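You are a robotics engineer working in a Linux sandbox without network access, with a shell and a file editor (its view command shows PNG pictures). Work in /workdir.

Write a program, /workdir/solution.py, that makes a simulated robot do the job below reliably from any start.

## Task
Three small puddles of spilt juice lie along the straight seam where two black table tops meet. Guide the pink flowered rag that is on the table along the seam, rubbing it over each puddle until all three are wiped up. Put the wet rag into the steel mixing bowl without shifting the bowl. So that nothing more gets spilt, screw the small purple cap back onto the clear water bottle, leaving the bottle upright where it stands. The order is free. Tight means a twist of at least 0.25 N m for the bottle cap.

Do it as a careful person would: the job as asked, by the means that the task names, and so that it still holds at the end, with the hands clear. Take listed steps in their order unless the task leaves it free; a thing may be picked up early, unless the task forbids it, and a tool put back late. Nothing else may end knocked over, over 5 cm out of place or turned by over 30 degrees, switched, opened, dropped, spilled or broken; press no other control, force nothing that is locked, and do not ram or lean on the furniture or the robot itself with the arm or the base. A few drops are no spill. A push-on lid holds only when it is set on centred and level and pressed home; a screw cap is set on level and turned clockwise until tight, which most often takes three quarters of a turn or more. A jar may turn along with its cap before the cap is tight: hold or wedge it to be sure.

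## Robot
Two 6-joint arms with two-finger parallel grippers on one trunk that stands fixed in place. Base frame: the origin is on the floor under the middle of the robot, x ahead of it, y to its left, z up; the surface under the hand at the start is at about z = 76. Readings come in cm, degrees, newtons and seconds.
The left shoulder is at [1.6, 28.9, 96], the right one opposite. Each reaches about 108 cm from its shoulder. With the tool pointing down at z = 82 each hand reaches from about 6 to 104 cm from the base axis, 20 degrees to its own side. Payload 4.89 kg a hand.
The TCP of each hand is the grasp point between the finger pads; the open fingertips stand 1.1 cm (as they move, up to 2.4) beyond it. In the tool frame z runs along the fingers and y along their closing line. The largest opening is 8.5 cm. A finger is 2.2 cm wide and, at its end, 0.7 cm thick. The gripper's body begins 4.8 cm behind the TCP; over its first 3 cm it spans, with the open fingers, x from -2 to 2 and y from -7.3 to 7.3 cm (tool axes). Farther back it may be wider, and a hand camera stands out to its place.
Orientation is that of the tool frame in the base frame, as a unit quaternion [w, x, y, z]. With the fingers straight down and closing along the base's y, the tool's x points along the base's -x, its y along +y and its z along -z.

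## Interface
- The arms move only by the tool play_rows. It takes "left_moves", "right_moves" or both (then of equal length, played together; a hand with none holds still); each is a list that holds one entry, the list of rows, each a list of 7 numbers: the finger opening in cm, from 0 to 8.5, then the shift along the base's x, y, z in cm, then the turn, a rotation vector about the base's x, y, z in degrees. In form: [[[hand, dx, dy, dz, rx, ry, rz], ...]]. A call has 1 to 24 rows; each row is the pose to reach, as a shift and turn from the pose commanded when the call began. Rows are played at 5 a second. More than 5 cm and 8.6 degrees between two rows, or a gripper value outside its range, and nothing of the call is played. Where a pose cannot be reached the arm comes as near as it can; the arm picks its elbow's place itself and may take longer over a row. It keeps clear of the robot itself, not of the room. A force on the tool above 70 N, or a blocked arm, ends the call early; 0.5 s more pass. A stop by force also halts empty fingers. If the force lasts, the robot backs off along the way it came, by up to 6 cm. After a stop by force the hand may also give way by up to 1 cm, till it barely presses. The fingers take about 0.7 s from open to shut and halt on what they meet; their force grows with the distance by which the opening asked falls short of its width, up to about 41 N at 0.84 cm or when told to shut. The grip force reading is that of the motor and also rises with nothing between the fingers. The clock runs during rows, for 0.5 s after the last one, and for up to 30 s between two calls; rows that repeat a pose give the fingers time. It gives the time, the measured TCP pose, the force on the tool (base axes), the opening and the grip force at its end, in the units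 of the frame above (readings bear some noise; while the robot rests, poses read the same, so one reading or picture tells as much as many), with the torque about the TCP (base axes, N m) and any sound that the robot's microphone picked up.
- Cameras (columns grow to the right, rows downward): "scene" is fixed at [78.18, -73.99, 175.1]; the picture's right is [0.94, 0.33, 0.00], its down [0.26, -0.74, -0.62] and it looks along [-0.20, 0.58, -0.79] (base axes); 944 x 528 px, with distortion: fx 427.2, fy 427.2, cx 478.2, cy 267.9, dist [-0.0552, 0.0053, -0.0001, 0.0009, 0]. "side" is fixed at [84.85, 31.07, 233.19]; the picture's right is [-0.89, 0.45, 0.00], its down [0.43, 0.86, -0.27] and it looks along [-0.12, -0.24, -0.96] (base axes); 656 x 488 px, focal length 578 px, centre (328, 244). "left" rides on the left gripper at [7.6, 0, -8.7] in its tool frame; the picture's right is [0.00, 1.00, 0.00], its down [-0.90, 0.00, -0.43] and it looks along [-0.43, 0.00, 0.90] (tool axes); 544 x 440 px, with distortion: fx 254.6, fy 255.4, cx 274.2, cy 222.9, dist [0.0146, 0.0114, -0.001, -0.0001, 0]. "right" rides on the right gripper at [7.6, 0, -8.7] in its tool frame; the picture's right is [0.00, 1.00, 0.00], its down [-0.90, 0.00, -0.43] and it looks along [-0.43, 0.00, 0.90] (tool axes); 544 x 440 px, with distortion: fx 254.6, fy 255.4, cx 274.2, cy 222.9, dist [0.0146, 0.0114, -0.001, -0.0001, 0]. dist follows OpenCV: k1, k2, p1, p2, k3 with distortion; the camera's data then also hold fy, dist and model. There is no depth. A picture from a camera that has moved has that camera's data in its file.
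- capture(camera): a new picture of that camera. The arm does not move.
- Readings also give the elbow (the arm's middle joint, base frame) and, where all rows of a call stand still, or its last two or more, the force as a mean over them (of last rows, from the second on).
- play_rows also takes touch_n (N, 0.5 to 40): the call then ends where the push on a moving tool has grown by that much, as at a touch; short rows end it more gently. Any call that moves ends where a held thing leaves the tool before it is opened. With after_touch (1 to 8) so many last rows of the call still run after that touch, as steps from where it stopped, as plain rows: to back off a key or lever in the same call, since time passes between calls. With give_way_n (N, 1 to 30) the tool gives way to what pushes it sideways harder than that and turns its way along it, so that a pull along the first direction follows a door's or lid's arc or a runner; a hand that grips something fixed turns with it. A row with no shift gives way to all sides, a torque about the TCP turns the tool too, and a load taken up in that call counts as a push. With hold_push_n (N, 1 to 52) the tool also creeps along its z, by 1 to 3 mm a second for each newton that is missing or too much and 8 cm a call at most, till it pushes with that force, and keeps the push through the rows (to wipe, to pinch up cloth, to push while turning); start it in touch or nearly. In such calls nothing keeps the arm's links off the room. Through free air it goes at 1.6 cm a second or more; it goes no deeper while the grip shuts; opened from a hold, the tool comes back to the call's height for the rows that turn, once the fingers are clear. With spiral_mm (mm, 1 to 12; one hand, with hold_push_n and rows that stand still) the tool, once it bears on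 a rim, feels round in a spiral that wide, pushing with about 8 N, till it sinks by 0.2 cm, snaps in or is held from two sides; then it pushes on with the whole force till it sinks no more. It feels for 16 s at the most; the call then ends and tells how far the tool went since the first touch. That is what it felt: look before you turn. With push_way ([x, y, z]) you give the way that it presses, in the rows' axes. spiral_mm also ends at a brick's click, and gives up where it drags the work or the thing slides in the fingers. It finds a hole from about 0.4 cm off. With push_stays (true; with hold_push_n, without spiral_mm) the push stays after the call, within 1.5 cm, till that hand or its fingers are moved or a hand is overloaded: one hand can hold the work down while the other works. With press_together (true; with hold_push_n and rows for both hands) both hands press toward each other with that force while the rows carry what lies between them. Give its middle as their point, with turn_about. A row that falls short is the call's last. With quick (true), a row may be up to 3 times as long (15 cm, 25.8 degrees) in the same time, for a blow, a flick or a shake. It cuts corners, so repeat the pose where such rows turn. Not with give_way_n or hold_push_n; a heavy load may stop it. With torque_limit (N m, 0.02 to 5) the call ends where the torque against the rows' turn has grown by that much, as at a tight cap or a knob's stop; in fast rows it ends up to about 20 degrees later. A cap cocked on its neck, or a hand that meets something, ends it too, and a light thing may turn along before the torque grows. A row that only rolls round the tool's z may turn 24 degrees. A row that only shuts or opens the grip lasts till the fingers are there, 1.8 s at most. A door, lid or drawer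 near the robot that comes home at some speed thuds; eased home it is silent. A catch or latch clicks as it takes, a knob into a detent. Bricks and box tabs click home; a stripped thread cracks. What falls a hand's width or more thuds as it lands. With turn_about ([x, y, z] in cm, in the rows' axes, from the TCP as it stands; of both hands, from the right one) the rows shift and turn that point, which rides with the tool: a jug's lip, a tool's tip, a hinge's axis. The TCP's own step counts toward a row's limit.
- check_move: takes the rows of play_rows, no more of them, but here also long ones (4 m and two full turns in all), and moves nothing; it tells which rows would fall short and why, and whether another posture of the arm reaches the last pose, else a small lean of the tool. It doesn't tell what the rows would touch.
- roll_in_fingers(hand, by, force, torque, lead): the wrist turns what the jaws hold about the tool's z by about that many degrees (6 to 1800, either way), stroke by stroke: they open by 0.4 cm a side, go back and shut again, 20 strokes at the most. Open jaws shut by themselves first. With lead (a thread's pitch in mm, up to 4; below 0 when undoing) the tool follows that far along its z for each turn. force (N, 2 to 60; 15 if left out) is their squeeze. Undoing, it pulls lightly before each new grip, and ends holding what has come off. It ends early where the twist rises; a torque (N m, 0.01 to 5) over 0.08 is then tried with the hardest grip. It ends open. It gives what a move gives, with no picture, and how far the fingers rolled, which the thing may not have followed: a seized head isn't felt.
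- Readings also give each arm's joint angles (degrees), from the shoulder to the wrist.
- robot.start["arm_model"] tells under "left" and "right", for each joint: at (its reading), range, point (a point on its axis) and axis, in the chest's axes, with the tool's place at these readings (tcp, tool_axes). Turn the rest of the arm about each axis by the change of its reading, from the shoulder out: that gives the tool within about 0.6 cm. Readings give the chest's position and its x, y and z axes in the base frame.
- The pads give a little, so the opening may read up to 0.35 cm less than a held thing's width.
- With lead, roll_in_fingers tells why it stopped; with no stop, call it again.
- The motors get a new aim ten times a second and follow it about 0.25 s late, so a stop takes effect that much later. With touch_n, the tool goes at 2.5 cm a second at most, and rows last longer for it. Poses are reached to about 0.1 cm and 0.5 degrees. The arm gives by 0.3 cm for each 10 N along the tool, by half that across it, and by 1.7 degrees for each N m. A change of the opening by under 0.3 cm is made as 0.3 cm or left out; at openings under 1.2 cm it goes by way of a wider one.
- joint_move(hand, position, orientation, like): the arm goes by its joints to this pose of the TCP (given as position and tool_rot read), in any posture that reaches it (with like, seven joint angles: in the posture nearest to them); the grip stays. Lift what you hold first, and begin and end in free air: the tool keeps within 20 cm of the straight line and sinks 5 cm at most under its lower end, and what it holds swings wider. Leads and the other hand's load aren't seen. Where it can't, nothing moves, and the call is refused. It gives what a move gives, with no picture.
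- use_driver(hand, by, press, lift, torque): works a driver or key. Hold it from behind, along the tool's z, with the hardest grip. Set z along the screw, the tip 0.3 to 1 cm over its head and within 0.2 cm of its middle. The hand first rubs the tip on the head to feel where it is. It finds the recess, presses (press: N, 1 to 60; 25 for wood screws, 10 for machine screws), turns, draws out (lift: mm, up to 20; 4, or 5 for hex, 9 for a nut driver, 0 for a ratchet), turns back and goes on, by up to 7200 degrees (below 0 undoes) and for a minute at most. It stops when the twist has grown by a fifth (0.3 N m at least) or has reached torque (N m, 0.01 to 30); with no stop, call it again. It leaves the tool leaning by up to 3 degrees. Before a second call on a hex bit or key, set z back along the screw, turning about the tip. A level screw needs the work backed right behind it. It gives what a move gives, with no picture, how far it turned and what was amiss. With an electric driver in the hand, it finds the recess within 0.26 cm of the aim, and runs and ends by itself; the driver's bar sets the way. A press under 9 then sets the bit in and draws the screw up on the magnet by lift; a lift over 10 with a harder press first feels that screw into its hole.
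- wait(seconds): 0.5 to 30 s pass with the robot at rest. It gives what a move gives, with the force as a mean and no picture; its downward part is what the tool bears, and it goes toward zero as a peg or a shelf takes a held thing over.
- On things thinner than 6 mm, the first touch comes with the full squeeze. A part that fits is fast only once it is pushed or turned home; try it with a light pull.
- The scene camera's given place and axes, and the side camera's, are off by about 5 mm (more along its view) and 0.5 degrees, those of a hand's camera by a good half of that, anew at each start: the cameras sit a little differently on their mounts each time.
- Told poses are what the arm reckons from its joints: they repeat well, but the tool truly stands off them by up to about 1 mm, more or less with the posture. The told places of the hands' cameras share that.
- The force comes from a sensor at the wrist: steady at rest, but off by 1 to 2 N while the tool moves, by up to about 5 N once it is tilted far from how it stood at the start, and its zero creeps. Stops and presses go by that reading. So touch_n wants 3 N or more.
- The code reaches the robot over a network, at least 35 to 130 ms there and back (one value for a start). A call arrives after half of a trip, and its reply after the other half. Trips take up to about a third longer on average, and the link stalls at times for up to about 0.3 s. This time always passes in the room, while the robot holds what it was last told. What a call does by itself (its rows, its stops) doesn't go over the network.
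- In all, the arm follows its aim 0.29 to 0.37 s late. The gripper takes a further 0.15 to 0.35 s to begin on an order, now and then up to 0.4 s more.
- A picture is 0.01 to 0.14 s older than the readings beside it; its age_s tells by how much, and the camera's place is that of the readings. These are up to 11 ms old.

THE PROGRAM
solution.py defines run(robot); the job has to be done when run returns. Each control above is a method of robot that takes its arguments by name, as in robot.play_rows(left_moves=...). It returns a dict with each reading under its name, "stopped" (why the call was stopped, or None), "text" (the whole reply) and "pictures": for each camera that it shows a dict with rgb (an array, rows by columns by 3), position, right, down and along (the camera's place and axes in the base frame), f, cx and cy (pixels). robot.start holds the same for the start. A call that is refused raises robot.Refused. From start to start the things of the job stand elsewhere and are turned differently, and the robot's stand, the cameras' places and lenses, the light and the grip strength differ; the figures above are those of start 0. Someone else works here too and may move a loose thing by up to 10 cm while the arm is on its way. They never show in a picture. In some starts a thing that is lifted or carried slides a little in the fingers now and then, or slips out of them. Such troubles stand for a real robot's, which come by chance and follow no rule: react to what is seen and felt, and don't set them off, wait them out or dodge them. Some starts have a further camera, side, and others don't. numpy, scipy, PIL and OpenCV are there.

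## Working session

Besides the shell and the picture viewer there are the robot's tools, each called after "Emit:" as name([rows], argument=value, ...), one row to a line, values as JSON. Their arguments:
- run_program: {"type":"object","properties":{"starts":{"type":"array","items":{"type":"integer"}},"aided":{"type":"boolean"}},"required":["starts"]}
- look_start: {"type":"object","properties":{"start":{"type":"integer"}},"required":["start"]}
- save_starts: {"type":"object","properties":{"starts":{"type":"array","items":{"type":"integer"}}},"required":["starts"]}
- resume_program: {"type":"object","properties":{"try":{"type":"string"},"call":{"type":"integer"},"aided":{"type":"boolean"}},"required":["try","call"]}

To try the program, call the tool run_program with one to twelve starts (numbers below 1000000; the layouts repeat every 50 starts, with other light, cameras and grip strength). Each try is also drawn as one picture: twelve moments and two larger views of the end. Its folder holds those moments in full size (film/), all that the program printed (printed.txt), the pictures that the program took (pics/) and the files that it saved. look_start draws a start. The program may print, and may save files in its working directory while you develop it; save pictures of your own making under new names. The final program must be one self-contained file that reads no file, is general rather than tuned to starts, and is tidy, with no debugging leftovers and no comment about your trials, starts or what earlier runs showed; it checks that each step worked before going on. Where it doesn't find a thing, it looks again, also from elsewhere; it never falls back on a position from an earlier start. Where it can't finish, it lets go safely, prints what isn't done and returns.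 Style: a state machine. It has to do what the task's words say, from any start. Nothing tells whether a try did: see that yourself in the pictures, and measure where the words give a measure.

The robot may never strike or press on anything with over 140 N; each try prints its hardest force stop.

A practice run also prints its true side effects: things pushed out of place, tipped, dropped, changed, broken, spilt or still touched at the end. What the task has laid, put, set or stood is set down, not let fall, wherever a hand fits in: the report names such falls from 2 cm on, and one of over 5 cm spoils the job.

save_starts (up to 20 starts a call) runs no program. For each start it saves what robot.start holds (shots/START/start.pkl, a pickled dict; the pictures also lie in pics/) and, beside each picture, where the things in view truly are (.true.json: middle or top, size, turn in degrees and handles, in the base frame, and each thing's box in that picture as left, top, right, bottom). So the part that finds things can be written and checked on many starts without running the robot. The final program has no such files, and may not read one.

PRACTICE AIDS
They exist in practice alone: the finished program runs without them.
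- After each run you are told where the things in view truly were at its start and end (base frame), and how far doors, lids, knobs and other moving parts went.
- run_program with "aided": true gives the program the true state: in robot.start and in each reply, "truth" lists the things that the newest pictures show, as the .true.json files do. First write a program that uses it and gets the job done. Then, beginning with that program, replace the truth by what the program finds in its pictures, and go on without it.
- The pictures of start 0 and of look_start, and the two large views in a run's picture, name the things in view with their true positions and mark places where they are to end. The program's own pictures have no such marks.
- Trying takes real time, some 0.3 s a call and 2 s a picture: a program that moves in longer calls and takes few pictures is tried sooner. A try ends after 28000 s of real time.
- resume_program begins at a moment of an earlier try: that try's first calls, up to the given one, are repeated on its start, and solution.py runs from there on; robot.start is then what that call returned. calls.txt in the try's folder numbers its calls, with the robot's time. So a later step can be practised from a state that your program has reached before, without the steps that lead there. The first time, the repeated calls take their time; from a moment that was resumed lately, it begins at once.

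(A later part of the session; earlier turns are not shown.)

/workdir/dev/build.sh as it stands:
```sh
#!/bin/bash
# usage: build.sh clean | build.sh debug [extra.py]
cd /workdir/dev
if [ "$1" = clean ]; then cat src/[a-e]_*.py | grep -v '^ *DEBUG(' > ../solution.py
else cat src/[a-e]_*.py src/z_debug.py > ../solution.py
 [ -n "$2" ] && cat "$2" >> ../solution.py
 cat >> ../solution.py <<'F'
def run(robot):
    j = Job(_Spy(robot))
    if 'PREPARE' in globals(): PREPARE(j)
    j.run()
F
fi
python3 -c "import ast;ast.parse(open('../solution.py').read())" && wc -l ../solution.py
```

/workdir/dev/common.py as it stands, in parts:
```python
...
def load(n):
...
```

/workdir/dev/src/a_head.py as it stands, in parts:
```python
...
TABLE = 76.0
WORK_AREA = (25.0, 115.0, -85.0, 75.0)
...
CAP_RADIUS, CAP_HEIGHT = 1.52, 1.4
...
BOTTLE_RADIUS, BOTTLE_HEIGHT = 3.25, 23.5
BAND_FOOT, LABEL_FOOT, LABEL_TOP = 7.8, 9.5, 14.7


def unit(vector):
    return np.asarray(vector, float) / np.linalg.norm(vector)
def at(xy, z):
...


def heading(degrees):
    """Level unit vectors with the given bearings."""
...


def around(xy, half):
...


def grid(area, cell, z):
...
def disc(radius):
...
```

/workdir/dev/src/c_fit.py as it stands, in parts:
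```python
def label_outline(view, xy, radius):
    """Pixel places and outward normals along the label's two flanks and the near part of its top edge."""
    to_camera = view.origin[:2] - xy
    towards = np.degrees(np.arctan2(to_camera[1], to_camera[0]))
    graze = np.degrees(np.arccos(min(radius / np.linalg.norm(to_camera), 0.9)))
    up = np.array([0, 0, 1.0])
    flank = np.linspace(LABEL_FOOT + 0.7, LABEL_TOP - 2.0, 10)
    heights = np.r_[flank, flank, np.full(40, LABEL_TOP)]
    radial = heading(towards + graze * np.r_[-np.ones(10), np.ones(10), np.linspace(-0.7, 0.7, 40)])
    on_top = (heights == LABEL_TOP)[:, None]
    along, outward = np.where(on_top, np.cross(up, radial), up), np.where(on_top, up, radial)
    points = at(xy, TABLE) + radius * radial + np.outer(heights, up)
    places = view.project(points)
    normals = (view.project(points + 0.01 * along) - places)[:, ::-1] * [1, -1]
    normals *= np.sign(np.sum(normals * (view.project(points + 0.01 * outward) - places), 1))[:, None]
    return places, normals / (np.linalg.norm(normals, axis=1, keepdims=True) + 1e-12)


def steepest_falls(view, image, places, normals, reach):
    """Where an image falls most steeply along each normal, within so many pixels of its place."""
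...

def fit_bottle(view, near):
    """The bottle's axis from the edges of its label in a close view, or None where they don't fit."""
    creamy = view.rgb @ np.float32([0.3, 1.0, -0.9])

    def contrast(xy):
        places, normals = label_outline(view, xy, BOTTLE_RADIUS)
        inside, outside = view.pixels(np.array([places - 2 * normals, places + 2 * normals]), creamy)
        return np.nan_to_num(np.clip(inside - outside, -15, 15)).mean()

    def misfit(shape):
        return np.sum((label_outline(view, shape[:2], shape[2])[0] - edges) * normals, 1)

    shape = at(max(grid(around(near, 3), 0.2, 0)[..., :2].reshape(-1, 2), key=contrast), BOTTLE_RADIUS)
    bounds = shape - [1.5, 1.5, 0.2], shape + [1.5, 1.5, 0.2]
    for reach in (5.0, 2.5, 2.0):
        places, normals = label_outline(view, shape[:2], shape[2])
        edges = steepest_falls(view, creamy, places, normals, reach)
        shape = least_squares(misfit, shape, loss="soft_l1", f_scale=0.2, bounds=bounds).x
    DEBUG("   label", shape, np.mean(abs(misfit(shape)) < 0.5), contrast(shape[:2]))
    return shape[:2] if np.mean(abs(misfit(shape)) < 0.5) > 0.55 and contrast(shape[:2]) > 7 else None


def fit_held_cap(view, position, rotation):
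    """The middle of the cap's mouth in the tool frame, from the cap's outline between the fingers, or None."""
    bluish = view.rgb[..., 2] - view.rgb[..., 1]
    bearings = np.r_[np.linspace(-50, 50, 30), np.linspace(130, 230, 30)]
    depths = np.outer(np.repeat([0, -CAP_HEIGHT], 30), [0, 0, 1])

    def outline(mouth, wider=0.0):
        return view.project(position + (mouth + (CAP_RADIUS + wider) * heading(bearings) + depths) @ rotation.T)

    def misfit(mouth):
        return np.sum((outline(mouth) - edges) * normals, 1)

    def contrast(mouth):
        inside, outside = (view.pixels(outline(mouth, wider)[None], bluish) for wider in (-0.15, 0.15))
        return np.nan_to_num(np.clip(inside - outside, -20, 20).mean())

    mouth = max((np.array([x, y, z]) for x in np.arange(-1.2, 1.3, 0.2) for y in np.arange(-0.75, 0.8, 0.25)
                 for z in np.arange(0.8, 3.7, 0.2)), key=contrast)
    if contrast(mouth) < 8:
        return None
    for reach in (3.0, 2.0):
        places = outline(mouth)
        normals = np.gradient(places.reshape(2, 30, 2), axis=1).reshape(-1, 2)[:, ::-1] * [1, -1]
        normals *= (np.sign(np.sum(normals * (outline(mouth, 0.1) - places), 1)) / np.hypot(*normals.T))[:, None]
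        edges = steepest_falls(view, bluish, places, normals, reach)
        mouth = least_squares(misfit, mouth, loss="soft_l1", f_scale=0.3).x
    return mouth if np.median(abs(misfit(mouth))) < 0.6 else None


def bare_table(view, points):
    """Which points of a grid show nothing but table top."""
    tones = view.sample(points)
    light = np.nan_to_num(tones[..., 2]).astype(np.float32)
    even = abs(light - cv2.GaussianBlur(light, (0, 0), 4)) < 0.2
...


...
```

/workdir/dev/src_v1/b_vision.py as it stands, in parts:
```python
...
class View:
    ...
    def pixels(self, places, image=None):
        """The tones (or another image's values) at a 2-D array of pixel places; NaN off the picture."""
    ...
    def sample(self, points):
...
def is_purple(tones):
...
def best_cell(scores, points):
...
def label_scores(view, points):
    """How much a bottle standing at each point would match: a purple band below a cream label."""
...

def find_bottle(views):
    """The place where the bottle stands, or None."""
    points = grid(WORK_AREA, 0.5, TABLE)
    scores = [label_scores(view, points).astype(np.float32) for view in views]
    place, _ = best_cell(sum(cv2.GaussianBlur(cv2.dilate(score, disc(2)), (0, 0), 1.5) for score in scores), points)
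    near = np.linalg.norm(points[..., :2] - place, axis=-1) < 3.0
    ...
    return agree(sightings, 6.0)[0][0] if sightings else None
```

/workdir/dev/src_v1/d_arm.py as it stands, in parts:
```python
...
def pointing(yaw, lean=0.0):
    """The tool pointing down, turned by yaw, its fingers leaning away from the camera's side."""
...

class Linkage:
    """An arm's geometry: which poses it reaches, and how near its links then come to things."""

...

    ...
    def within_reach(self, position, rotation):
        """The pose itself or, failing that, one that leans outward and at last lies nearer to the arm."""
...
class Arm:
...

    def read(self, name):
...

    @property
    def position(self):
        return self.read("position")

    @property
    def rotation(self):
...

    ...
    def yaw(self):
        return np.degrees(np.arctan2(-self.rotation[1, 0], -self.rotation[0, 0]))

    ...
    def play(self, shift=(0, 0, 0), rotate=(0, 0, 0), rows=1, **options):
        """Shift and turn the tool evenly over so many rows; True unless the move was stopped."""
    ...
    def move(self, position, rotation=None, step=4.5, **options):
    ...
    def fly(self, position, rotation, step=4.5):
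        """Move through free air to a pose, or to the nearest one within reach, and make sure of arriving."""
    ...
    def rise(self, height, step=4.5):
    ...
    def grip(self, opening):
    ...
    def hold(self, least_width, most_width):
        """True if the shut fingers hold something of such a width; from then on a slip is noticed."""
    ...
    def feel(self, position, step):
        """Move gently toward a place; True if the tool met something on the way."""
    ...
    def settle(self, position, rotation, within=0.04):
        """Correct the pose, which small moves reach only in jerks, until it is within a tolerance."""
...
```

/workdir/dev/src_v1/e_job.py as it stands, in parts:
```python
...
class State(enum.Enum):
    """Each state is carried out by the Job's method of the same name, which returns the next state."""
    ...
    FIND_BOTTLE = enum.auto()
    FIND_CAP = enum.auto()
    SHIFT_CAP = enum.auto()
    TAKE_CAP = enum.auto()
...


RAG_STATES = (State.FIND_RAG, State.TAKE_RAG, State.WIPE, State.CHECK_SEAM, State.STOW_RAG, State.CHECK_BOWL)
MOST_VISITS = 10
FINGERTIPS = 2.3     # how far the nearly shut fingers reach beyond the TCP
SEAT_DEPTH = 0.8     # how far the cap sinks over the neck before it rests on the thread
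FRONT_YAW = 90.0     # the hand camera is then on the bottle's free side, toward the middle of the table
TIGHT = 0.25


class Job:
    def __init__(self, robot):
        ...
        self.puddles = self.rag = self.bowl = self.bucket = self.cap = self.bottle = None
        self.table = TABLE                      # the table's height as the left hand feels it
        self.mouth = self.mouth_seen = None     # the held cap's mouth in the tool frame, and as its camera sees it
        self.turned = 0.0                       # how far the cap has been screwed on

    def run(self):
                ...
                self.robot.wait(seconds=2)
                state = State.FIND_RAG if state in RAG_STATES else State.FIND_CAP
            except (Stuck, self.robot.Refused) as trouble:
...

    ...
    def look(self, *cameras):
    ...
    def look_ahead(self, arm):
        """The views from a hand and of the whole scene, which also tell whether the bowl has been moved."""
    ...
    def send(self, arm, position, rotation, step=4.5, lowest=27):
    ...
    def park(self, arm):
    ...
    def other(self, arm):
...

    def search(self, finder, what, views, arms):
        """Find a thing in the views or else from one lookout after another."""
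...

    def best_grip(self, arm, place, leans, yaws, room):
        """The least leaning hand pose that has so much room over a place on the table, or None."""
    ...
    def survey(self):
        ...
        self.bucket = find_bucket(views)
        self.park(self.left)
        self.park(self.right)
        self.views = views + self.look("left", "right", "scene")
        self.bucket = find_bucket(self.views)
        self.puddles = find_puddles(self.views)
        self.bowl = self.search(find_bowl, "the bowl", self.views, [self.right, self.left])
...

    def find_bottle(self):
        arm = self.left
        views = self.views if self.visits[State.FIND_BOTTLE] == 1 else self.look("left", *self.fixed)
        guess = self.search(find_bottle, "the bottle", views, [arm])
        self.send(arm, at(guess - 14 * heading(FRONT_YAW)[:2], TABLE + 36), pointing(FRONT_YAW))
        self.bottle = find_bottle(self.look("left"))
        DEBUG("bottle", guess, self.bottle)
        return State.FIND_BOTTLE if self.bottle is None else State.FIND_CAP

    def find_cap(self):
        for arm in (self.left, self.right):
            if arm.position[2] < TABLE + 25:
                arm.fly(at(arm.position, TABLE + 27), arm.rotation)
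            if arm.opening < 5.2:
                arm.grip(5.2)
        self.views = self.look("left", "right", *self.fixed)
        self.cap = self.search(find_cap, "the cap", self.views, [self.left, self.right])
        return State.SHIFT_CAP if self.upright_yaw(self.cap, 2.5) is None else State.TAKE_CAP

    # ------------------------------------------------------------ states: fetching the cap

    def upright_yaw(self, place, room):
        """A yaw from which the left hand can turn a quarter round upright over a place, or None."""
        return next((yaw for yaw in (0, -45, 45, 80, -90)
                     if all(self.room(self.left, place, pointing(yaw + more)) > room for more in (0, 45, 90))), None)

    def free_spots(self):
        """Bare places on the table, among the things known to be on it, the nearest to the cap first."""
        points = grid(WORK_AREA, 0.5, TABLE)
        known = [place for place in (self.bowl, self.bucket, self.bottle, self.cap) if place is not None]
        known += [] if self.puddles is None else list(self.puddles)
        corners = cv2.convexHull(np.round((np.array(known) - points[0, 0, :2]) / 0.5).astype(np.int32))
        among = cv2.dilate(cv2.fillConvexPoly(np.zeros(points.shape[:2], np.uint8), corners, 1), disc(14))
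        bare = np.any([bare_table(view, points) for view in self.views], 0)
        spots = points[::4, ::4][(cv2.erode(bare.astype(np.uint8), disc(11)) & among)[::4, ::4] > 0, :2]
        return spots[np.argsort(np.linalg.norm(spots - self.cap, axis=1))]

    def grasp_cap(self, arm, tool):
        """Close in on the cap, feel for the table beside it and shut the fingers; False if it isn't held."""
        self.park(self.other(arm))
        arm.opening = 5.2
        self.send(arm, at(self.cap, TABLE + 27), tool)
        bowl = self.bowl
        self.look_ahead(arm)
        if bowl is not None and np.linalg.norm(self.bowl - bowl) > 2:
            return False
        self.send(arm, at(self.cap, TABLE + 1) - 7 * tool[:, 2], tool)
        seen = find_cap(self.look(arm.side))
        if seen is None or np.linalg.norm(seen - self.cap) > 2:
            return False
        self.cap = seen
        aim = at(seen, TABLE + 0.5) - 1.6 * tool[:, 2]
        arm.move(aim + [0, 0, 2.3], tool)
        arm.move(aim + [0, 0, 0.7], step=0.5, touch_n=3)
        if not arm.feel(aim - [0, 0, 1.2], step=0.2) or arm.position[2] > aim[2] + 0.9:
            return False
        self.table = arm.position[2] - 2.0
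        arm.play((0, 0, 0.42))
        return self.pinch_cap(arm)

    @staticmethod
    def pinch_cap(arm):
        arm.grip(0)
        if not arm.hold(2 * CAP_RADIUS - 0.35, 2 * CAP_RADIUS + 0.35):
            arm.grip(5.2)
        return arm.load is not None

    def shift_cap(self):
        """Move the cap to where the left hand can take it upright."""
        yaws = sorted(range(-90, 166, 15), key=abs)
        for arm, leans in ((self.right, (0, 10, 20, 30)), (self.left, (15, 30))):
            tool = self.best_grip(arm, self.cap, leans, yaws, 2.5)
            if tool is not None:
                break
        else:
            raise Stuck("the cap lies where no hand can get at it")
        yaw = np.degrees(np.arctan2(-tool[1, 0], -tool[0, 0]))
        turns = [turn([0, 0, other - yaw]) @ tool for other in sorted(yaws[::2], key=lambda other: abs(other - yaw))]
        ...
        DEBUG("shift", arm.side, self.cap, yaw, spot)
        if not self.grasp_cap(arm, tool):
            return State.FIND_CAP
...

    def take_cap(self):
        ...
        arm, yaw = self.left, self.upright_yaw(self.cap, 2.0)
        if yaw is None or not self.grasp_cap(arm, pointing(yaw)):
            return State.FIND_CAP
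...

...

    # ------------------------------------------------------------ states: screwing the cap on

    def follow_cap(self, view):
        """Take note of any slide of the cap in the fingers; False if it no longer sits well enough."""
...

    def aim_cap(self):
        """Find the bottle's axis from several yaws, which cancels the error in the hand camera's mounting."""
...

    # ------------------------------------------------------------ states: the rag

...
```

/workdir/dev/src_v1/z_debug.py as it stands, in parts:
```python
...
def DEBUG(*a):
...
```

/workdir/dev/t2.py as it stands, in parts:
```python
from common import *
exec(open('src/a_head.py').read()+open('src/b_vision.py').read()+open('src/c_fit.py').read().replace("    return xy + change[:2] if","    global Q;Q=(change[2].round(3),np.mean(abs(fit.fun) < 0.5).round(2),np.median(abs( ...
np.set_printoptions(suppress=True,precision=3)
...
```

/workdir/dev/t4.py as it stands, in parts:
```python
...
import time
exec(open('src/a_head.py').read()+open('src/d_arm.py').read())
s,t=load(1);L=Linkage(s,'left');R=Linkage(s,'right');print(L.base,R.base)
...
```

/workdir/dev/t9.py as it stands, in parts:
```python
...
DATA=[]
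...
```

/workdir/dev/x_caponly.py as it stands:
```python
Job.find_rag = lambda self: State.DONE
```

```bash
cd /workdir/dev; cat > t13.py <<'P'
from t9 import *
import t8,time
rng=np.random.default_rng(0)
last=[]
t8.DEBUG=lambda *a:last.append(a)
out=[]
def meas(v,shape):
    creamy = v.rgb @ np.float32([0.3, 1.0, -0.9])
    places, normals = label_outline(v, shape[:2], shape[2])
    i,o=v.pixels(np.array([places - 2 * normals, places + 2 * normals]), creamy)
    c=np.nan_to_num(np.clip(i-o,-15,15))
    return [label_scores(v,at(shape,TABLE)[None,None])[0,0],c[:10].mean(),c[10:20].mean(),c[20:].mean()]
for run,seat,grp in DATA:
    for yaw,v in grp:
        fit_bottle(v,seat); p0=last[-1][1]
        out.append((0,0,*last[-1][2:],*meas(v,p0)))
        for d in (4,5,6,8):
            p=fit_bottle(v,seat+d*heading(rng.uniform(0,360))[:2])
            out.append((d,np.linalg.norm(last[-1][1][:2]-p0[:2]),*last[-1][2:],*meas(v,last[-1][1])))
out=np.array(out); np.set_printoptions(suppress=True,precision=2,linewidth=200)
g=out[out[:,0]==0]; print(np.percentile(g,[0,5,20,50],axis=0))
b=out[(out[:,1]>.2)&(out[:,2]>.45)]; print(b)
P
python3 t13.py
```

```text
[[ 0.    0.    0.65  8.45  0.   15.   14.68 11.16]
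 [ 0.    0.    0.69  9.55  0.   15.   14.97 11.64]
 [ 0.    0.    0.82 11.18  0.   15.   15.   12.  ]
 [ 0.    0.    0.92 13.06  0.17 15.   15.   14.81]]
[[ 4.    1.43  0.53  3.4   0.   14.52  1.71  2.68]
 [ 6.    7.68  0.67 10.13  0.    2.42 -2.33 15.  ]
 [ 8.    7.64  0.63 10.04  0.    2.04 -2.85 15.  ]
 [ 5.    8.95  0.47  2.82  0.    0.33 15.    0.69]
 [ 8.    7.4   0.48 -2.25  0.   15.    0.4  -0.08]
 [ 6.    8.27  0.53  2.95  0.   14.88  0.47  1.  ]
 [ 8.    8.29  0.58  3.04  0.   15.    0.44  0.99]
 [ 6.    6.46  0.48 -0.44  0.   15.    0.93  2.65]
 [ 8.    7.35  0.52  8.18  0.01  4.48 -0.39 13.48]
 [ 8.   10.81  0.57  1.11  0.    7.04  1.86  9.21]
 [ 8.    7.62  0.65 12.19  0.06  5.46  6.8  15.  ]
 [ 4.    1.03  0.52  0.93  0.01 15.   -0.88  3.89]
 [ 4.    4.16  0.55  6.75  0.02  5.79  6.15  9.15]
 [ 8.    7.55  0.5   8.72  0.01  2.5  -0.83 13.92]
 [ 5.    7.94  0.58  8.7   0.   12.91  0.14 13.28]
 [ 6.    8.4   0.57  0.41  0.    1.95 15.    0.43]
 [ 5.    7.6   0.57 11.99  0.06  7.49  5.74 15.  ]
 [ 6.    7.83  0.47  4.01  0.01 -0.82 12.    4.07]
 [ 5.    7.17  0.78 10.13  0.   -1.02  1.   15.  ]
 [ 8.    8.91  0.47 -1.24  0.   15.   -1.47  0.03]
 [ 5.    4.19  0.52  7.26  0.02  6.6   6.7   9.29]
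 [ 6.    8.47  0.53 -4.37  0.    0.08  0.37  4.73]
 [ 6.    8.57  0.55  2.87  0.    1.46 14.74  1.25]
 [ 8.    8.57  0.55  2.87  0.    1.47 14.75  1.25]
 [ 8.    7.36  0.52 10.97  0.1  10.42  2.44 14.46]
 [ 5.    7.67  0.52  4.87  0.   11.73  0.87  4.08]
 [ 6.    6.53  0.57 11.52  0.    6.54  7.27 15.  ]
 [ 8.   11.07  0.62  7.51  0.    7.57  1.47  9.49]
 [ 6.    6.72  0.48 10.27  0.    4.77  2.66 14.66]
 [ 6.    8.21  0.5  -6.54  0.    0.79  0.03  4.92]
 [ 8.    6.9   0.58 11.16  0.    5.62  8.9  15.  ]
 [ 6.    6.9   0.53 10.47  0.    6.45  2.3  14.09]
 [ 8.    8.16  0.53  2.94  0.   14.28  0.65  1.22]
 [ 8.    8.32  0.52  1.37  0.    1.95  0.81  1.35]
 [ 8.   10.71  0.48  2.9   0.    1.61 15.    0.72]
 [ 4.    1.65  0.5   0.97  0.   12.08  1.58  2.72]
 [ 5.    8.22  0.48  2.86  0.   11.96  1.88  0.8 ]
 [ 6.    5.86  0.6   2.31  0.   10.67  0.64  0.62]
 [ 5.    7.33  0.48  5.39  0.    0.11 14.72  4.09]
 [ 6.    8.53  0.62  0.16  0.    1.2   0.82  2.85]
 [ 6.    6.28  0.5   5.47  0.   10.58 -0.39  5.71]
 [ 6.    6.9   0.55 10.89  0.01  7.13  5.03 14.42]
 [ 8.    6.9   0.58 10.92  0.01  6.98  4.91 14.42]
 [ 4.    2.01  0.47 -3.08  0.    1.24 11.73  2.65]
 [ 6.    7.06  0.55 10.38  0.    6.2   1.04 13.87]
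 [ 8.    7.07  0.52 10.38  0.    6.31  0.94 13.88]
 [ 8.    7.32  0.65 11.5   0.01 12.61  0.87 15.  ]
 [ 4.    6.54  0.53 11.63  0.   11.46  5.73 14.31]]
```

```bash
cd /workdir/dev; python3 - <<'P'
def sub(path, old, new, count=1):
    s=open(path).read()
    assert s.count(old)>=1,(path,old)
    s=s.replace(old,new,count); open(path,'w').write(s)
sub('src/c_fit.py','''        return np.nan_to_num(np.clip(inside - outside, -15, 15)).mean()

    def misfit(shape)''','''        return min(edge.mean() for edge in np.split(np.nan_to_num(np.clip(inside - outside, -15, 15)), [10, 20]))

    def misfit(shape)''')
sub('src/c_fit.py','> 0.55 and contrast(shape[:2]) > 7 else','> 0.5 and contrast(shape[:2]) > 8 else')
P
python3 t12.py | tail -8
```

```text
015_start8 [-0.08  0.12] [-0.17 -0.31] 0.02
0.21147570107132196 s each
[-0.02129655  0.04530781] [0.04196741 0.06976957]
0 converged 1.0 accepted bad 0.0 good min [0.65       8.50142956] bad [] 
1 converged 1.0 accepted bad 0.0 good min [0.65       8.55153942] bad [] 
2.3 converged 1.0 accepted bad 0.0 good min [0.63333333 8.5356245 ] bad [] 
5 converged 0.0 accepted bad 0.0 good min  bad [[0.35, 8.24], [0.33, 7.47], [0.33, 4.93], [0.58, 4.3], [0.32, 3.28]] 0.5833333333333334
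8 converged 0.0 accepted bad 0.0 good min  bad [[0.35, 6.79], [0.33, 6.63], [0.35, 6.02], [0.32, 5.55], [0.28, 4.98]] 0.5666666666666667
```

```bash
cd /workdir/dev; sed -i 's/contrast(shape\[:2\]) > 8 else/contrast(shape[:2]) > 6 else/' src/c_fit.py; python3 t12.py | head -19
```

```text
015_start0 [-0.01  0.02] [-0.35 -0.57] 0.05
015_start11 [-0.01  0.1 ] [-0.42  0.36] 0.05
015_start12 [ 0.03 -0.05] [-0.26 -0.09] 0.02
none 015_start15 65.0 (np.float64(0.9333333333333333), np.float32(-2.412405))
none 015_start15 115.0 (np.float64(0.9666666666666667), np.float32(3.0903144))
none 015_start15 160.0 (np.float64(0.8833333333333333), np.float32(5.3493705))
none 015_start15 65.0 (np.float64(0.9166666666666666), np.float32(-0.24808082))
none 015_start15 115.0 (np.float64(0.95), np.float32(4.993458))
none 015_start15 160.0 (np.float64(0.8833333333333333), np.float32(3.5936246))
none 015_start15 65.0 (np.float64(0.9333333333333333), np.float32(-3.5012722))
none 015_start15 115.0 (np.float64(0.9666666666666667), np.float32(3.8646348))
none 015_start15 160.0 (np.float64(0.9), np.float32(5.4328265))
none 015_start15 65.0 (np.float64(0.9), np.float32(-1.1667621))
none 015_start15 115.0 (np.float64(0.9166666666666666), np.float32(3.4204774))
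none 015_start15 65.0 (np.float64(0.8833333333333333), np.float32(-2.8003829))
none 015_start15 115.0 (np.float64(0.9166666666666666), np.float32(1.4490131))
none 015_start15 65.0 (np.float64(0.95), np.float32(0.35465163))
none 015_start15 115.0 (np.float64(0.9666666666666667), np.float32(1.0503021))
015_start18 [-0.03 -0.01] [-0.22 -0.25] 0.04
```

```bash
cd /workdir/dev; python3 - <<'P'
s=open('src/c_fit.py').read()
i=s.index('def fit_bottle'); j=s.index('def fit_held_cap')
s=s[:i]+'''def fit_bottle(view, near):
    """The bottle's axis from the edges of its label in a close view, or None where they don't fit."""
    creamy = view.rgb @ np.float32([0.3, 1.0, -0.9])

    def contrast(circle):
        outline, outward = label_outline(view, circle)
        inside, outside = view.pixels(np.array([outline - 2 * outward, outline + 2 * outward]), creamy)
        return min(edge.mean() for edge in np.split(np.nan_to_num(np.clip(inside - outside, -15, 15)), [10, 20]))

    def misfit(circle):
        return np.sum((label_outline(view, circle)[0] - edges) * normals, 1)

    circle = max(grid(around(near, 3), 0.2, BOTTLE_RADIUS).reshape(-1, 3), key=contrast)
    bounds = circle - [1.5, 1.5, 0.2], circle + [1.5, 1.5, 0.2]
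    for reach in (5.0, 2.5, 2.0):
        places, normals = label_outline(view, circle)
        edges = steepest_falls(view, creamy, places, normals, reach)
        circle = least_squares(misfit, circle, loss="soft_l1", f_scale=0.2, bounds=bounds).x
    DEBUG("   label", circle, np.mean(abs(misfit(circle)) < 0.5), contrast(circle))
    return circle[:2] if np.mean(abs(misfit(circle)) < 0.5) > 0.5 and contrast(circle) > 8 else None


'''+s[j:]
s=s.replace('''def label_outline(view, xy, radius):
    """Pixel places and outward normals along the label's two flanks and the near part of its top edge."""
''','''def label_outline(view, circle):
    """Pixel places and outward normals along the two flanks and the near top edge of a label (x, y, radius)."""
    xy, radius = circle[:2], circle[2]
''')
open('src/c_fit.py','w').write(s)
P
python3 t12.py
```

```text
015_start0 [-0.01  0.02] [-0.35 -0.57] 0.05
015_start11 [-0.01  0.1 ] [-0.42  0.36] 0.05
015_start12 [ 0.03 -0.05] [-0.26 -0.09] 0.02
015_start15 [-0.03  0.19] [-0.57  0.05] 0.04
015_start15 [-0.03  0.18] [-0.58  0.08] 0.04
015_start15 [-0.03  0.19] [-0.57  0.08] 0.05
015_start15 [-0.02  0.17] [-0.57  0.06] 0.05
015_start15 [-0.03  0.17] [-0.57  0.07] 0.05
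015_start15 [-0.03  0.17] [-0.57  0.05] 0.03
015_start18 [-0.03 -0.01] [-0.22 -0.25] 0.04
015_start26 [-0.02  0.14] [-0.31 -0.15] 0.02
015_start3 [0.08 0.01] [-0.41  0.09] 0.04
015_start31 [-0.01  0.05] [-0.64 -0.14] 0.05
015_start38 [0.01 0.03] [-0.36  0.37] 0.04
015_start49 [-0.01 -0.01] [-0.18  0.14] 0.05
015_start6 [-0.08  0.16] [-0.33  0.03] 0.05
015_start8 [-0.08  0.12] [-0.17 -0.31] 0.02
0.21521309824550852 s each
[-0.01793138  0.09523842] [0.0347589  0.08057588]
0 converged 1.0 accepted bad 0.0 good min [ 0.65       11.15605164] bad [] 
1 converged 1.0 accepted bad 0.0 good min [ 0.63333333 11.16540241] bad [] 
2.3 converged 1.0 accepted bad 0.0 good min [ 0.63333333 11.15550804] bad [] 
5 converged 0.0 accepted bad 0.0 good min  bad [[0.38, 7.56], [0.28, 6.92], [0.37, 6.92], [0.35, 6.66], [0.58, 6.58]] 0.5833333333333334
8 converged 0.0 accepted bad 0.0 good min  bad [[0.28, 8.13], [0.38, 7.64], [0.32, 7.62], [0.27, 7.29], [0.32, 6.66]] 0.6166666666666667
```

```bash
cd /workdir/dev; python3 - <<'P'
def sub(path, old, new, count=1):
    s=open(path).read()
    assert s.count(old)>=1,(path,old)
    s=s.replace(old,new,count); open(path,'w').write(s)
def between(path, a, b, new):
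    s=open(path).read(); i=s.index(a); j=s.index(b,i)
    open(path,'w').write(s[:i]+new+s[j:])
V='src/b_vision.py'; J='src/e_job.py'; A='src/d_arm.py'; F='src/c_fit.py'
sub(V,'''def find_bottle(views):
    """The place where the bottle stands, or None."""
    points = grid(WORK_AREA, 0.5, TABLE)
    scores = [label_scores(view, points).astype(np.float32) for view in views]
''','''def find_bottle(views, ruled_out=()):
    """The place where the bottle stands, or None."""
    points = grid(WORK_AREA, 0.5, TABLE)
    allowed = np.all([np.linalg.norm(points[..., :2] - place, axis=-1) > 4 for place in ruled_out], 0)
    scores = [(label_scores(view, points) * allowed).astype(np.float32) for view in views]
''')
sub(F,'''def bare_table(''','''def wears_cap(view, bottle):
    """Whether a view from above shows the cap on the bottle's neck."""
    purple = is_purple(view.sample(grid(around(bottle, 3), 0.1, TABLE + BOTTLE_HEIGHT + 0.5)))
    DEBUG("wears cap", purple.sum() * 0.1 ** 2)
    return purple.sum() * 0.1 ** 2 > 3.5


def bare_table(''')
sub(A,'''    @property
    def twist(self):
        return self.read("ft_torque")[2]
''','''    @property
    def fingertips(self):
        return self.position + FINGERTIPS * self.rotation[:, 2]
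''')
sub('src/a_head.py','''BAND_FOOT, LABEL_FOOT, LABEL_TOP = 7.8, 9.5, 14.7
''','''BAND_FOOT, LABEL_FOOT, LABEL_TOP = 7.8, 9.5, 14.7
SEAT_DEPTH = 0.8     # how far the cap sinks over the neck before it rests on the thread
FINGERTIPS = 2.3     # how far the nearly shut fingers reach beyond the TCP
''')
sub(J,'''FINGERTIPS = 2.3     # how far the nearly shut fingers reach beyond the TCP
SEAT_DEPTH = 0.8     # how far the cap sinks over the neck before it rests on the thread
FRONT_YAW = 90.0     # the hand camera is then on the bottle's free side, toward the middle of the table
TIGHT = 0.25
''','''FRONT_YAW = 90.0                # the hand camera is then on the bottle's free side, toward the middle of the table
NECK_OFFSET = (-0.02, 0.07)     # where the hand meets the neck, from the axis that its camera makes out,
NECK_SPREAD = (0.05, 0.08)      # and how much that varies
TIGHT = 0.25
''')
sub(J,'''    FIND_CAP = enum.auto()
''','''    UNCAP_BOTTLE = enum.auto()
    FIND_CAP = enum.auto()
''')
sub(J,'''        self.table = TABLE                      # the table's height as the left hand feels it
        self.mouth = self.mouth_seen = None     # the held cap's mouth in the tool frame, and as its camera sees it
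''','''        self.not_bottle = []                    # places where a closer look showed no bottle
        self.blocked = []                       # (place, yaw) where the fingers met something beside the cap
        self.table = TABLE                      # the table's height as the left hand feels it
        self.sight_error = np.zeros(2)          # how far off its camera sees the bottle, in the tool frame
        self.mouth = self.mouth_seen = None     # the held cap's mouth in the tool frame, and as its camera sees it
''')
sub(J,"state = State.FIND_RAG if state in RAG_STATES else State.FIND_CAP","state = State.FIND_RAG if state in RAG_STATES else State.FIND_BOTTLE")
between(J,'    def find_bottle(self):','    # ------------------------------------------------------------ states: fetching','''    def find_bottle(self):
        """Find the bottle, then go on from wherever the cap is."""
        arm = self.left
        if self.visits[State.FIND_BOTTLE] > 1:
            self.free_hands()
            self.views = self.look("left", *self.fixed)
        self.bottle = self.search(lambda views: find_bottle(views, self.not_bottle), "the bottle", self.views, [arm])
        if arm.load:
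            return State.AIM_CAP
        self.send(arm, at(self.bottle - 14 * heading(FRONT_YAW)[:2], TABLE + 36), pointing(FRONT_YAW))
        view, = self.look("left")
        seen = find_bottle([view], self.not_bottle)
        DEBUG("bottle", self.bottle, seen)
        if seen is None:
            self.not_bottle.append(self.bottle)
            return State.FIND_BOTTLE
        self.bottle = seen
        if wears_cap(view, seen):
            return State.RUN_DOWN if self.turned else State.UNCAP_BOTTLE
        self.turned = 0.0
        return State.FIND_CAP

    def find_cap(self):
        self.free_hands()
        self.views = self.look("left", "right", *self.fixed)
        self.cap = self.search(find_cap, "the cap", self.views, [self.left, self.right])
        return State.SHIFT_CAP if self.upright_yaw(self.cap, 2.5) is None else State.TAKE_CAP

''')
sub(J,'''    def search(self, finder''','''    def free_hands(self):
        """Open the hands that are empty and raise them to where their cameras see more."""
        for arm in (self.left, self.right):
            if arm.opening < 5.2 and not arm.load:
                arm.grip(5.2)
            if arm.position[2] < TABLE + 26:
                arm.fly(at(arm.position, TABLE + 27), arm.rotation)

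    def search(self, finder''')
sub(J,'''        """A yaw from which the left hand can turn a quarter round upright over a place, or None."""
''','''        """A yaw from which the left hand can turn a quarter round upright over a place, or None."""
        if any(np.linalg.norm(place - blocked) < 4 for blocked, _ in self.blocked):
            return None
''')
between(J,'    def free_spots(self):','    @staticmethod','''    def free_spots(self):
        """Bare places on the table, among the things known to be on it; roomy ones near the cap come first."""
        points = grid(WORK_AREA, 0.5, TABLE)
        known = [place for place in (self.bowl, self.bucket, self.bottle, self.cap) if place is not None]
        known += [] if self.puddles is None else list(self.puddles)
        corners = cv2.convexHull(np.round((np.array(known) - points[0, 0, :2]) / 0.5).astype(np.int32))
        among = cv2.dilate(cv2.fillConvexPoly(np.zeros(points.shape[:2], np.uint8), corners, 1), disc(14))
        bare = np.any([bare_table(view, points) for view in self.views], 0)
        margin = 0.5 * cv2.distanceTransform(bare.astype(np.uint8), cv2.DIST_L2, 5) * among
        spots, margin = points[::4, ::4, :2].reshape(-1, 2), margin[::4, ::4].ravel()
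        order = np.lexsort((np.linalg.norm(spots - self.cap, axis=1), margin < 7.5))
        return spots[order[margin[order] > 5.5]]

    def grasp_cap(self, arm, tool, leeway):
        """Close in on the cap, feel for the table beside it and shut the fingers; False if it isn't held."""
        self.park(self.other(arm))
        arm.opening = 5.2
        self.send(arm, at(self.cap, TABLE + 27), tool)
        bowl = self.bowl
        self.look_ahead(arm)
        if bowl is not None and np.linalg.norm(self.bowl - bowl) > 2:
            return False
        self.send(arm, at(self.cap, TABLE + 1) - 7 * tool[:, 2], tool)
        seen = find_cap(self.look(arm.side))
        if seen is None or np.linalg.norm(seen - self.cap) > 2:
            return False
        self.cap = seen
        aim = at(seen, TABLE + 0.5) - 1.6 * tool[:, 2]
        clear = arm.move(aim + [0, 0, 3], tool, step=1.0, touch_n=6) and not arm.feel(aim + [0, 0, 0.7], step=0.5)
        if clear and not arm.feel(aim - [0, 0, 1.2], step=0.2):
            return False
        DEBUG("table felt", arm.position[2] - aim[2])
        if arm.position[2] > aim[2] + leeway:
            self.blocked.append((seen, yaw_of(tool)))
            return False
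        self.table = arm.position[2] - 2.0
        arm.play((0, 0, 0.42))
        return self.pinch_cap(arm)

''')
sub(J,"arm.hold(2 * CAP_RADIUS - 0.35, 2 * CAP_RADIUS + 0.35)","arm.hold(2 * CAP_RADIUS - 0.2, 2 * CAP_RADIUS + 0.2)")
between(J,'        yaws = sorted(range(-90, 166, 15), key=abs)','            if tool is not None:','''        yaws = sorted(range(-90, 166, 15), key=abs)
        untried = [yaw for yaw in yaws if all(np.linalg.norm(self.cap - place) > 2 or 20 < (yaw - tried) % 180 < 160
                                              for place, tried in self.blocked)]
        for arm in (self.right, self.left):
            tool = self.best_grip(arm, self.cap, (0, 10, 20, 30), untried, 2.5)
''')
sub(J,"yaw = np.degrees(np.arctan2(-tool[1, 0], -tool[0, 0]))","yaw = yaw_of(tool)")
sub(J,"if not self.grasp_cap(arm, tool):","if not self.grasp_cap(arm, tool, leeway=0.9):")
sub(J,"not self.grasp_cap(arm, pointing(yaw)):","not self.grasp_cap(arm, pointing(yaw), leeway=0.3):")
sub(A,'''class Linkage:''','''def yaw_of(rotation):
    return np.degrees(np.arctan2(-rotation[1, 0], -rotation[0, 0]))


class Linkage:''')
sub(A,"return np.degrees(np.arctan2(-self.rotation[1, 0], -self.rotation[0, 0]))","return yaw_of(self.rotation)")
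sub(J,'''    # ------------------------------------------------------------ states: screwing the cap on
''','''    def uncap_bottle(self):
        """Lift off a cap that has slipped onto the neck, where it may lie askew, and put it on the table."""
        arm = self.left
        if not self.sight_bottle(TABLE + BOTTLE_HEIGHT + 5):
            return State.FIND_BOTTLE
        arm.fly(*self.over_cap(FRONT_YAW, 1.2))
        arm.feel(arm.position - [0, 0, 2.0], step=0.3)
        if not self.pinch_cap(arm):
            return State.FIND_BOTTLE
        arm.load = arm.load._replace(position=at(self.cap, TABLE + 3.2))
        arm.rise(2, step=0.5)
        return State.RETURN_CAP

    # ------------------------------------------------------------ states: screwing the cap on
''')
between(J,'    def aim_cap(self):','    # ------------------------------------------------------------ states: the rag','''    def sight_bottle(self, height):
        """Find the bottle's axis from several yaws, which cancels the error in the hand camera's mounting."""
        arm = self.left
        self.send(arm, at(self.bottle - 4 * heading(FRONT_YAW)[:2], height), pointing(FRONT_YAW), step=3.5)
        guess = fit_bottle(*self.look("left"), self.bottle)
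        if guess is None:
            return False
        equations, places = [], []
        for yaw in FRONT_YAW + np.array([-70, -25, 25, 70]):
            arm.fly(at(guess, height), pointing(yaw))
            place = fit_bottle(*self.look("left"), guess)
            DEBUG("fit", yaw, place)
            if place is not None:
                equations.append(np.c_[np.eye(2), pointing(yaw)[:2, :2]])
                places.append(place)
        if len(places) < 3:
            return False
        equations, places = np.vstack(equations), np.concatenate(places)
        solution = np.linalg.lstsq(equations, places, rcond=None)[0]
        DEBUG("axis", solution, equations @ solution - places, self.mouth, self.table)
        if abs(equations @ solution - places).max() > 0.2:
            return False
        self.bottle, self.sight_error = solution[:2], solution[2:]
        return True

    def bottle_seen(self, view):
        """Where a single close view puts the bottle, or None."""
        error = self.left.rotation[:2, :2] @ self.sight_error
        place = fit_bottle(view, self.bottle + error)
        DEBUG("bottle seen", None if place is None else place - error - self.bottle)
        return None if place is None else place - error

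    def aim_cap(self):
        if not self.sight_bottle(self.table + BOTTLE_HEIGHT + max(self.mouth[2], 2.4) + 1.0):
            return State.FIND_BOTTLE
        return State.SEAT_CAP if self.follow_cap(*self.look("left")) else State.RETURN_CAP

    def seat_cap(self):
        """Lower the cap onto the neck. Where it lands on the rim, try the likeliest place not yet tried."""
        arm, tool = self.left, pointing(FRONT_YAW + 40)
        rim = self.table + BOTTLE_HEIGHT
        places = grid(around(self.bottle, 0.45), 0.01, rim)[..., :2]
        belief = np.exp(-np.linalg.norm((places - self.bottle - NECK_OFFSET) / NECK_SPREAD, axis=-1))
        for _ in range(20):
            target, _ = best_cell(cv2.filter2D(belief, -1, disc(5).astype(float)), places)
            over = at(target, rim + 0.4) - tool @ self.mouth
            arm.move(over, tool)
            arm.settle(over, tool)
            touched = arm.feel(arm.position - [0, 0, 1.8], step=0.1)
            view, = self.look("left")
            sits_well, bottle = self.follow_cap(view), self.bottle_seen(view)
            on_target = touched and bottle is not None and np.linalg.norm(bottle - self.bottle) < 0.5
            mouth = arm.position + arm.rotation @ self.mouth
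            DEBUG("peck", target - self.bottle, mouth - at(self.bottle, rim), touched)
            if on_target and sits_well and abs(rim - SEAT_DEPTH - mouth[2]) < 0.3:
                self.bottle = mouth[:2]
                return State.START_THREAD
            arm.rise(max(rim - mouth[2], 0) + 0.4, step=0.5)
            if not sits_well:
                return State.RETURN_CAP
            if not on_target:
                break
            belief *= 1 - 0.9 * np.exp(-(np.linalg.norm(places - mouth[:2], axis=-1) / 0.06) ** 4)
        return State.AIM_CAP

    def over_cap(self, yaw, gap):
        """The pose that has the fingertips a little above the cap on the bottle."""
        top = self.table + BOTTLE_HEIGHT - SEAT_DEPTH + CAP_HEIGHT
        return self.left.linkage.within_reach(at(self.bottle, top + FINGERTIPS + gap), pointing(yaw))

    def start_thread(self):
        """Turn the held cap into its thread. If it binds so soon, it is askew and comes off again."""
        arm, before = self.left, self.left.yaw
        force = float(np.clip(0.4 * arm.read("grip_force"), 6, 12))
        pivot = (arm.rotation @ self.mouth).tolist()
        arm.push(force, rows=8)
        if not arm.play(rotate=(0, 0, -80), rows=16, hold_push_n=force, torque_limit=0.15, turn_about=pivot):
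            arm.play(rotate=(0, 0, before + 15 - arm.yaw), rows=16, hold_push_n=2, turn_about=pivot)
            arm.rise(SEAT_DEPTH + 0.7, step=0.3)
            return State.RETURN_CAP
        self.turned = before - arm.yaw
        arm.push(1.5, rows=6)
        arm.grip(3.8)
        arm.fly(*self.over_cap(arm.yaw, 0.45))
        return State.RUN_DOWN

    def touch_cap(self, yaw):
        """Set the shut fingertips on the middle of the cap's top; False if it isn't where it should be."""
        arm = self.left
        arm.fly(*self.over_cap(yaw, 0.4))
        if arm.opening > 0:
            arm.grip(0)
        bottle = self.bottle_seen(*self.look("left"))
        if bottle is None or arm.width > 0.7:
            return False
        if np.linalg.norm(bottle - self.bottle) > 0.35:
            self.bottle = bottle
        over = self.over_cap(yaw, 0.4)
        arm.settle(*over, within=0.08)
        touched = arm.feel(arm.position - [0, 0, 1.2], step=0.15)
        DEBUG("top", arm.position[2] - over[0][2] + 0.4)
        return touched and arm.position[2] > over[0][2] - 0.9

    def press(self, force):
        """Press straight down on the cap, taking the lean out of the bending arm; False if the cap gives way."""
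        arm, height = self.left, self.left.position[2]
        give = 0.04     # cm per N
        for _ in range(9):
            push = arm.read("contact_force")[2]
            if push > force - 2.5 or arm.position[2] < height - 0.4:
                break
            depth = give * min(force - push, 18)
            lean = np.degrees(np.cross(arm.rotation[:, 2], [0, 0, -1]))
            arm.play(at(self.bottle - arm.fingertips[:2], -depth), lean, rows=3, turn_about=[0, 0, -FINGERTIPS])
            if depth > 0.4:
                give = min(depth / max(arm.read("contact_force")[2] - push, 1.0), 0.065)
        return arm.read("contact_force")[2] > force - 5

    def twist_cap(self, force, angle, step, twist):
        """Turn the cap clockwise under the fingertips, whose push keeps the bottle from turning on the table.

        Returns whether the twist was reached, or None where the fingertips got no footing on the cap.
        """
        arm, reached = self.left, None
        if self.touch_cap(FRONT_YAW + angle / 2) and self.press(force):
            before = arm.yaw
            arm.play(rotate=(0, 0, -angle), rows=round(angle / step), torque_limit=twist)
            reached = "torque" in (arm.reading["stopped"] or "")
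            self.turned += before - arm.yaw
        DEBUG("twist", force, twist, reached, self.turned)
        clear = self.over_cap(arm.yaw, 0.45)
        for _ in range(10):
            if arm.position[2] < clear[0][2] - 0.2:
                arm.move(*clear, step=0.3)
        return reached

    def run_down(self):
        snug = self.twist_cap(force=30, angle=140, step=6, twist=0.11)
        if snug is None:
            return State.FIND_BOTTLE
        return State.TIGHTEN if snug or self.turned > 450 else State.RUN_DOWN

    def tighten(self):
        margin = max(0.1 - 0.02 * self.visits[State.TIGHTEN], 0.04)
        tight = self.twist_cap(force=61, angle=24, step=4, twist=TIGHT + margin)
        if tight is None:
            return State.FIND_BOTTLE
        return State.CHECK_CAP if tight else State.RUN_DOWN

    def check_cap(self):
        arm = self.left
        arm.fly(arm.position - 3 * heading(FRONT_YAW) + [0, 0, 0.3], pointing(FRONT_YAW))
        arm.grip(5.2)
        view, = self.look("left")
        if self.bottle_seen(view) is None or not wears_cap(view, self.bottle):
            return State.FIND_BOTTLE
        del self.todo["screw"]
        arm.fly(arm.position - 8 * heading(FRONT_YAW), arm.rotation)
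        return State.FIND_RAG

''')
sub(J,'''        self.park(self.left)
        if arm.position[2] < TABLE + 25:
            arm.fly(at(arm.position, TABLE + 30), arm.rotation)
        arm.grip(6.0)
''','''        self.free_hands()
        self.park(self.left)
        arm.grip(6.0)
''')
P
./build.sh debug x_caponly.py; awk 'length>120{print FILENAME": "FNR}' src/[a-e]*.py
```

```text
1260 ../solution.py
```

```bash
cd /workdir/dev; ./build.sh debug x_caponly.py; python3 -m pyflakes ../solution.py 2>/dev/null | head
```

```text
1260 ../solution.py
```

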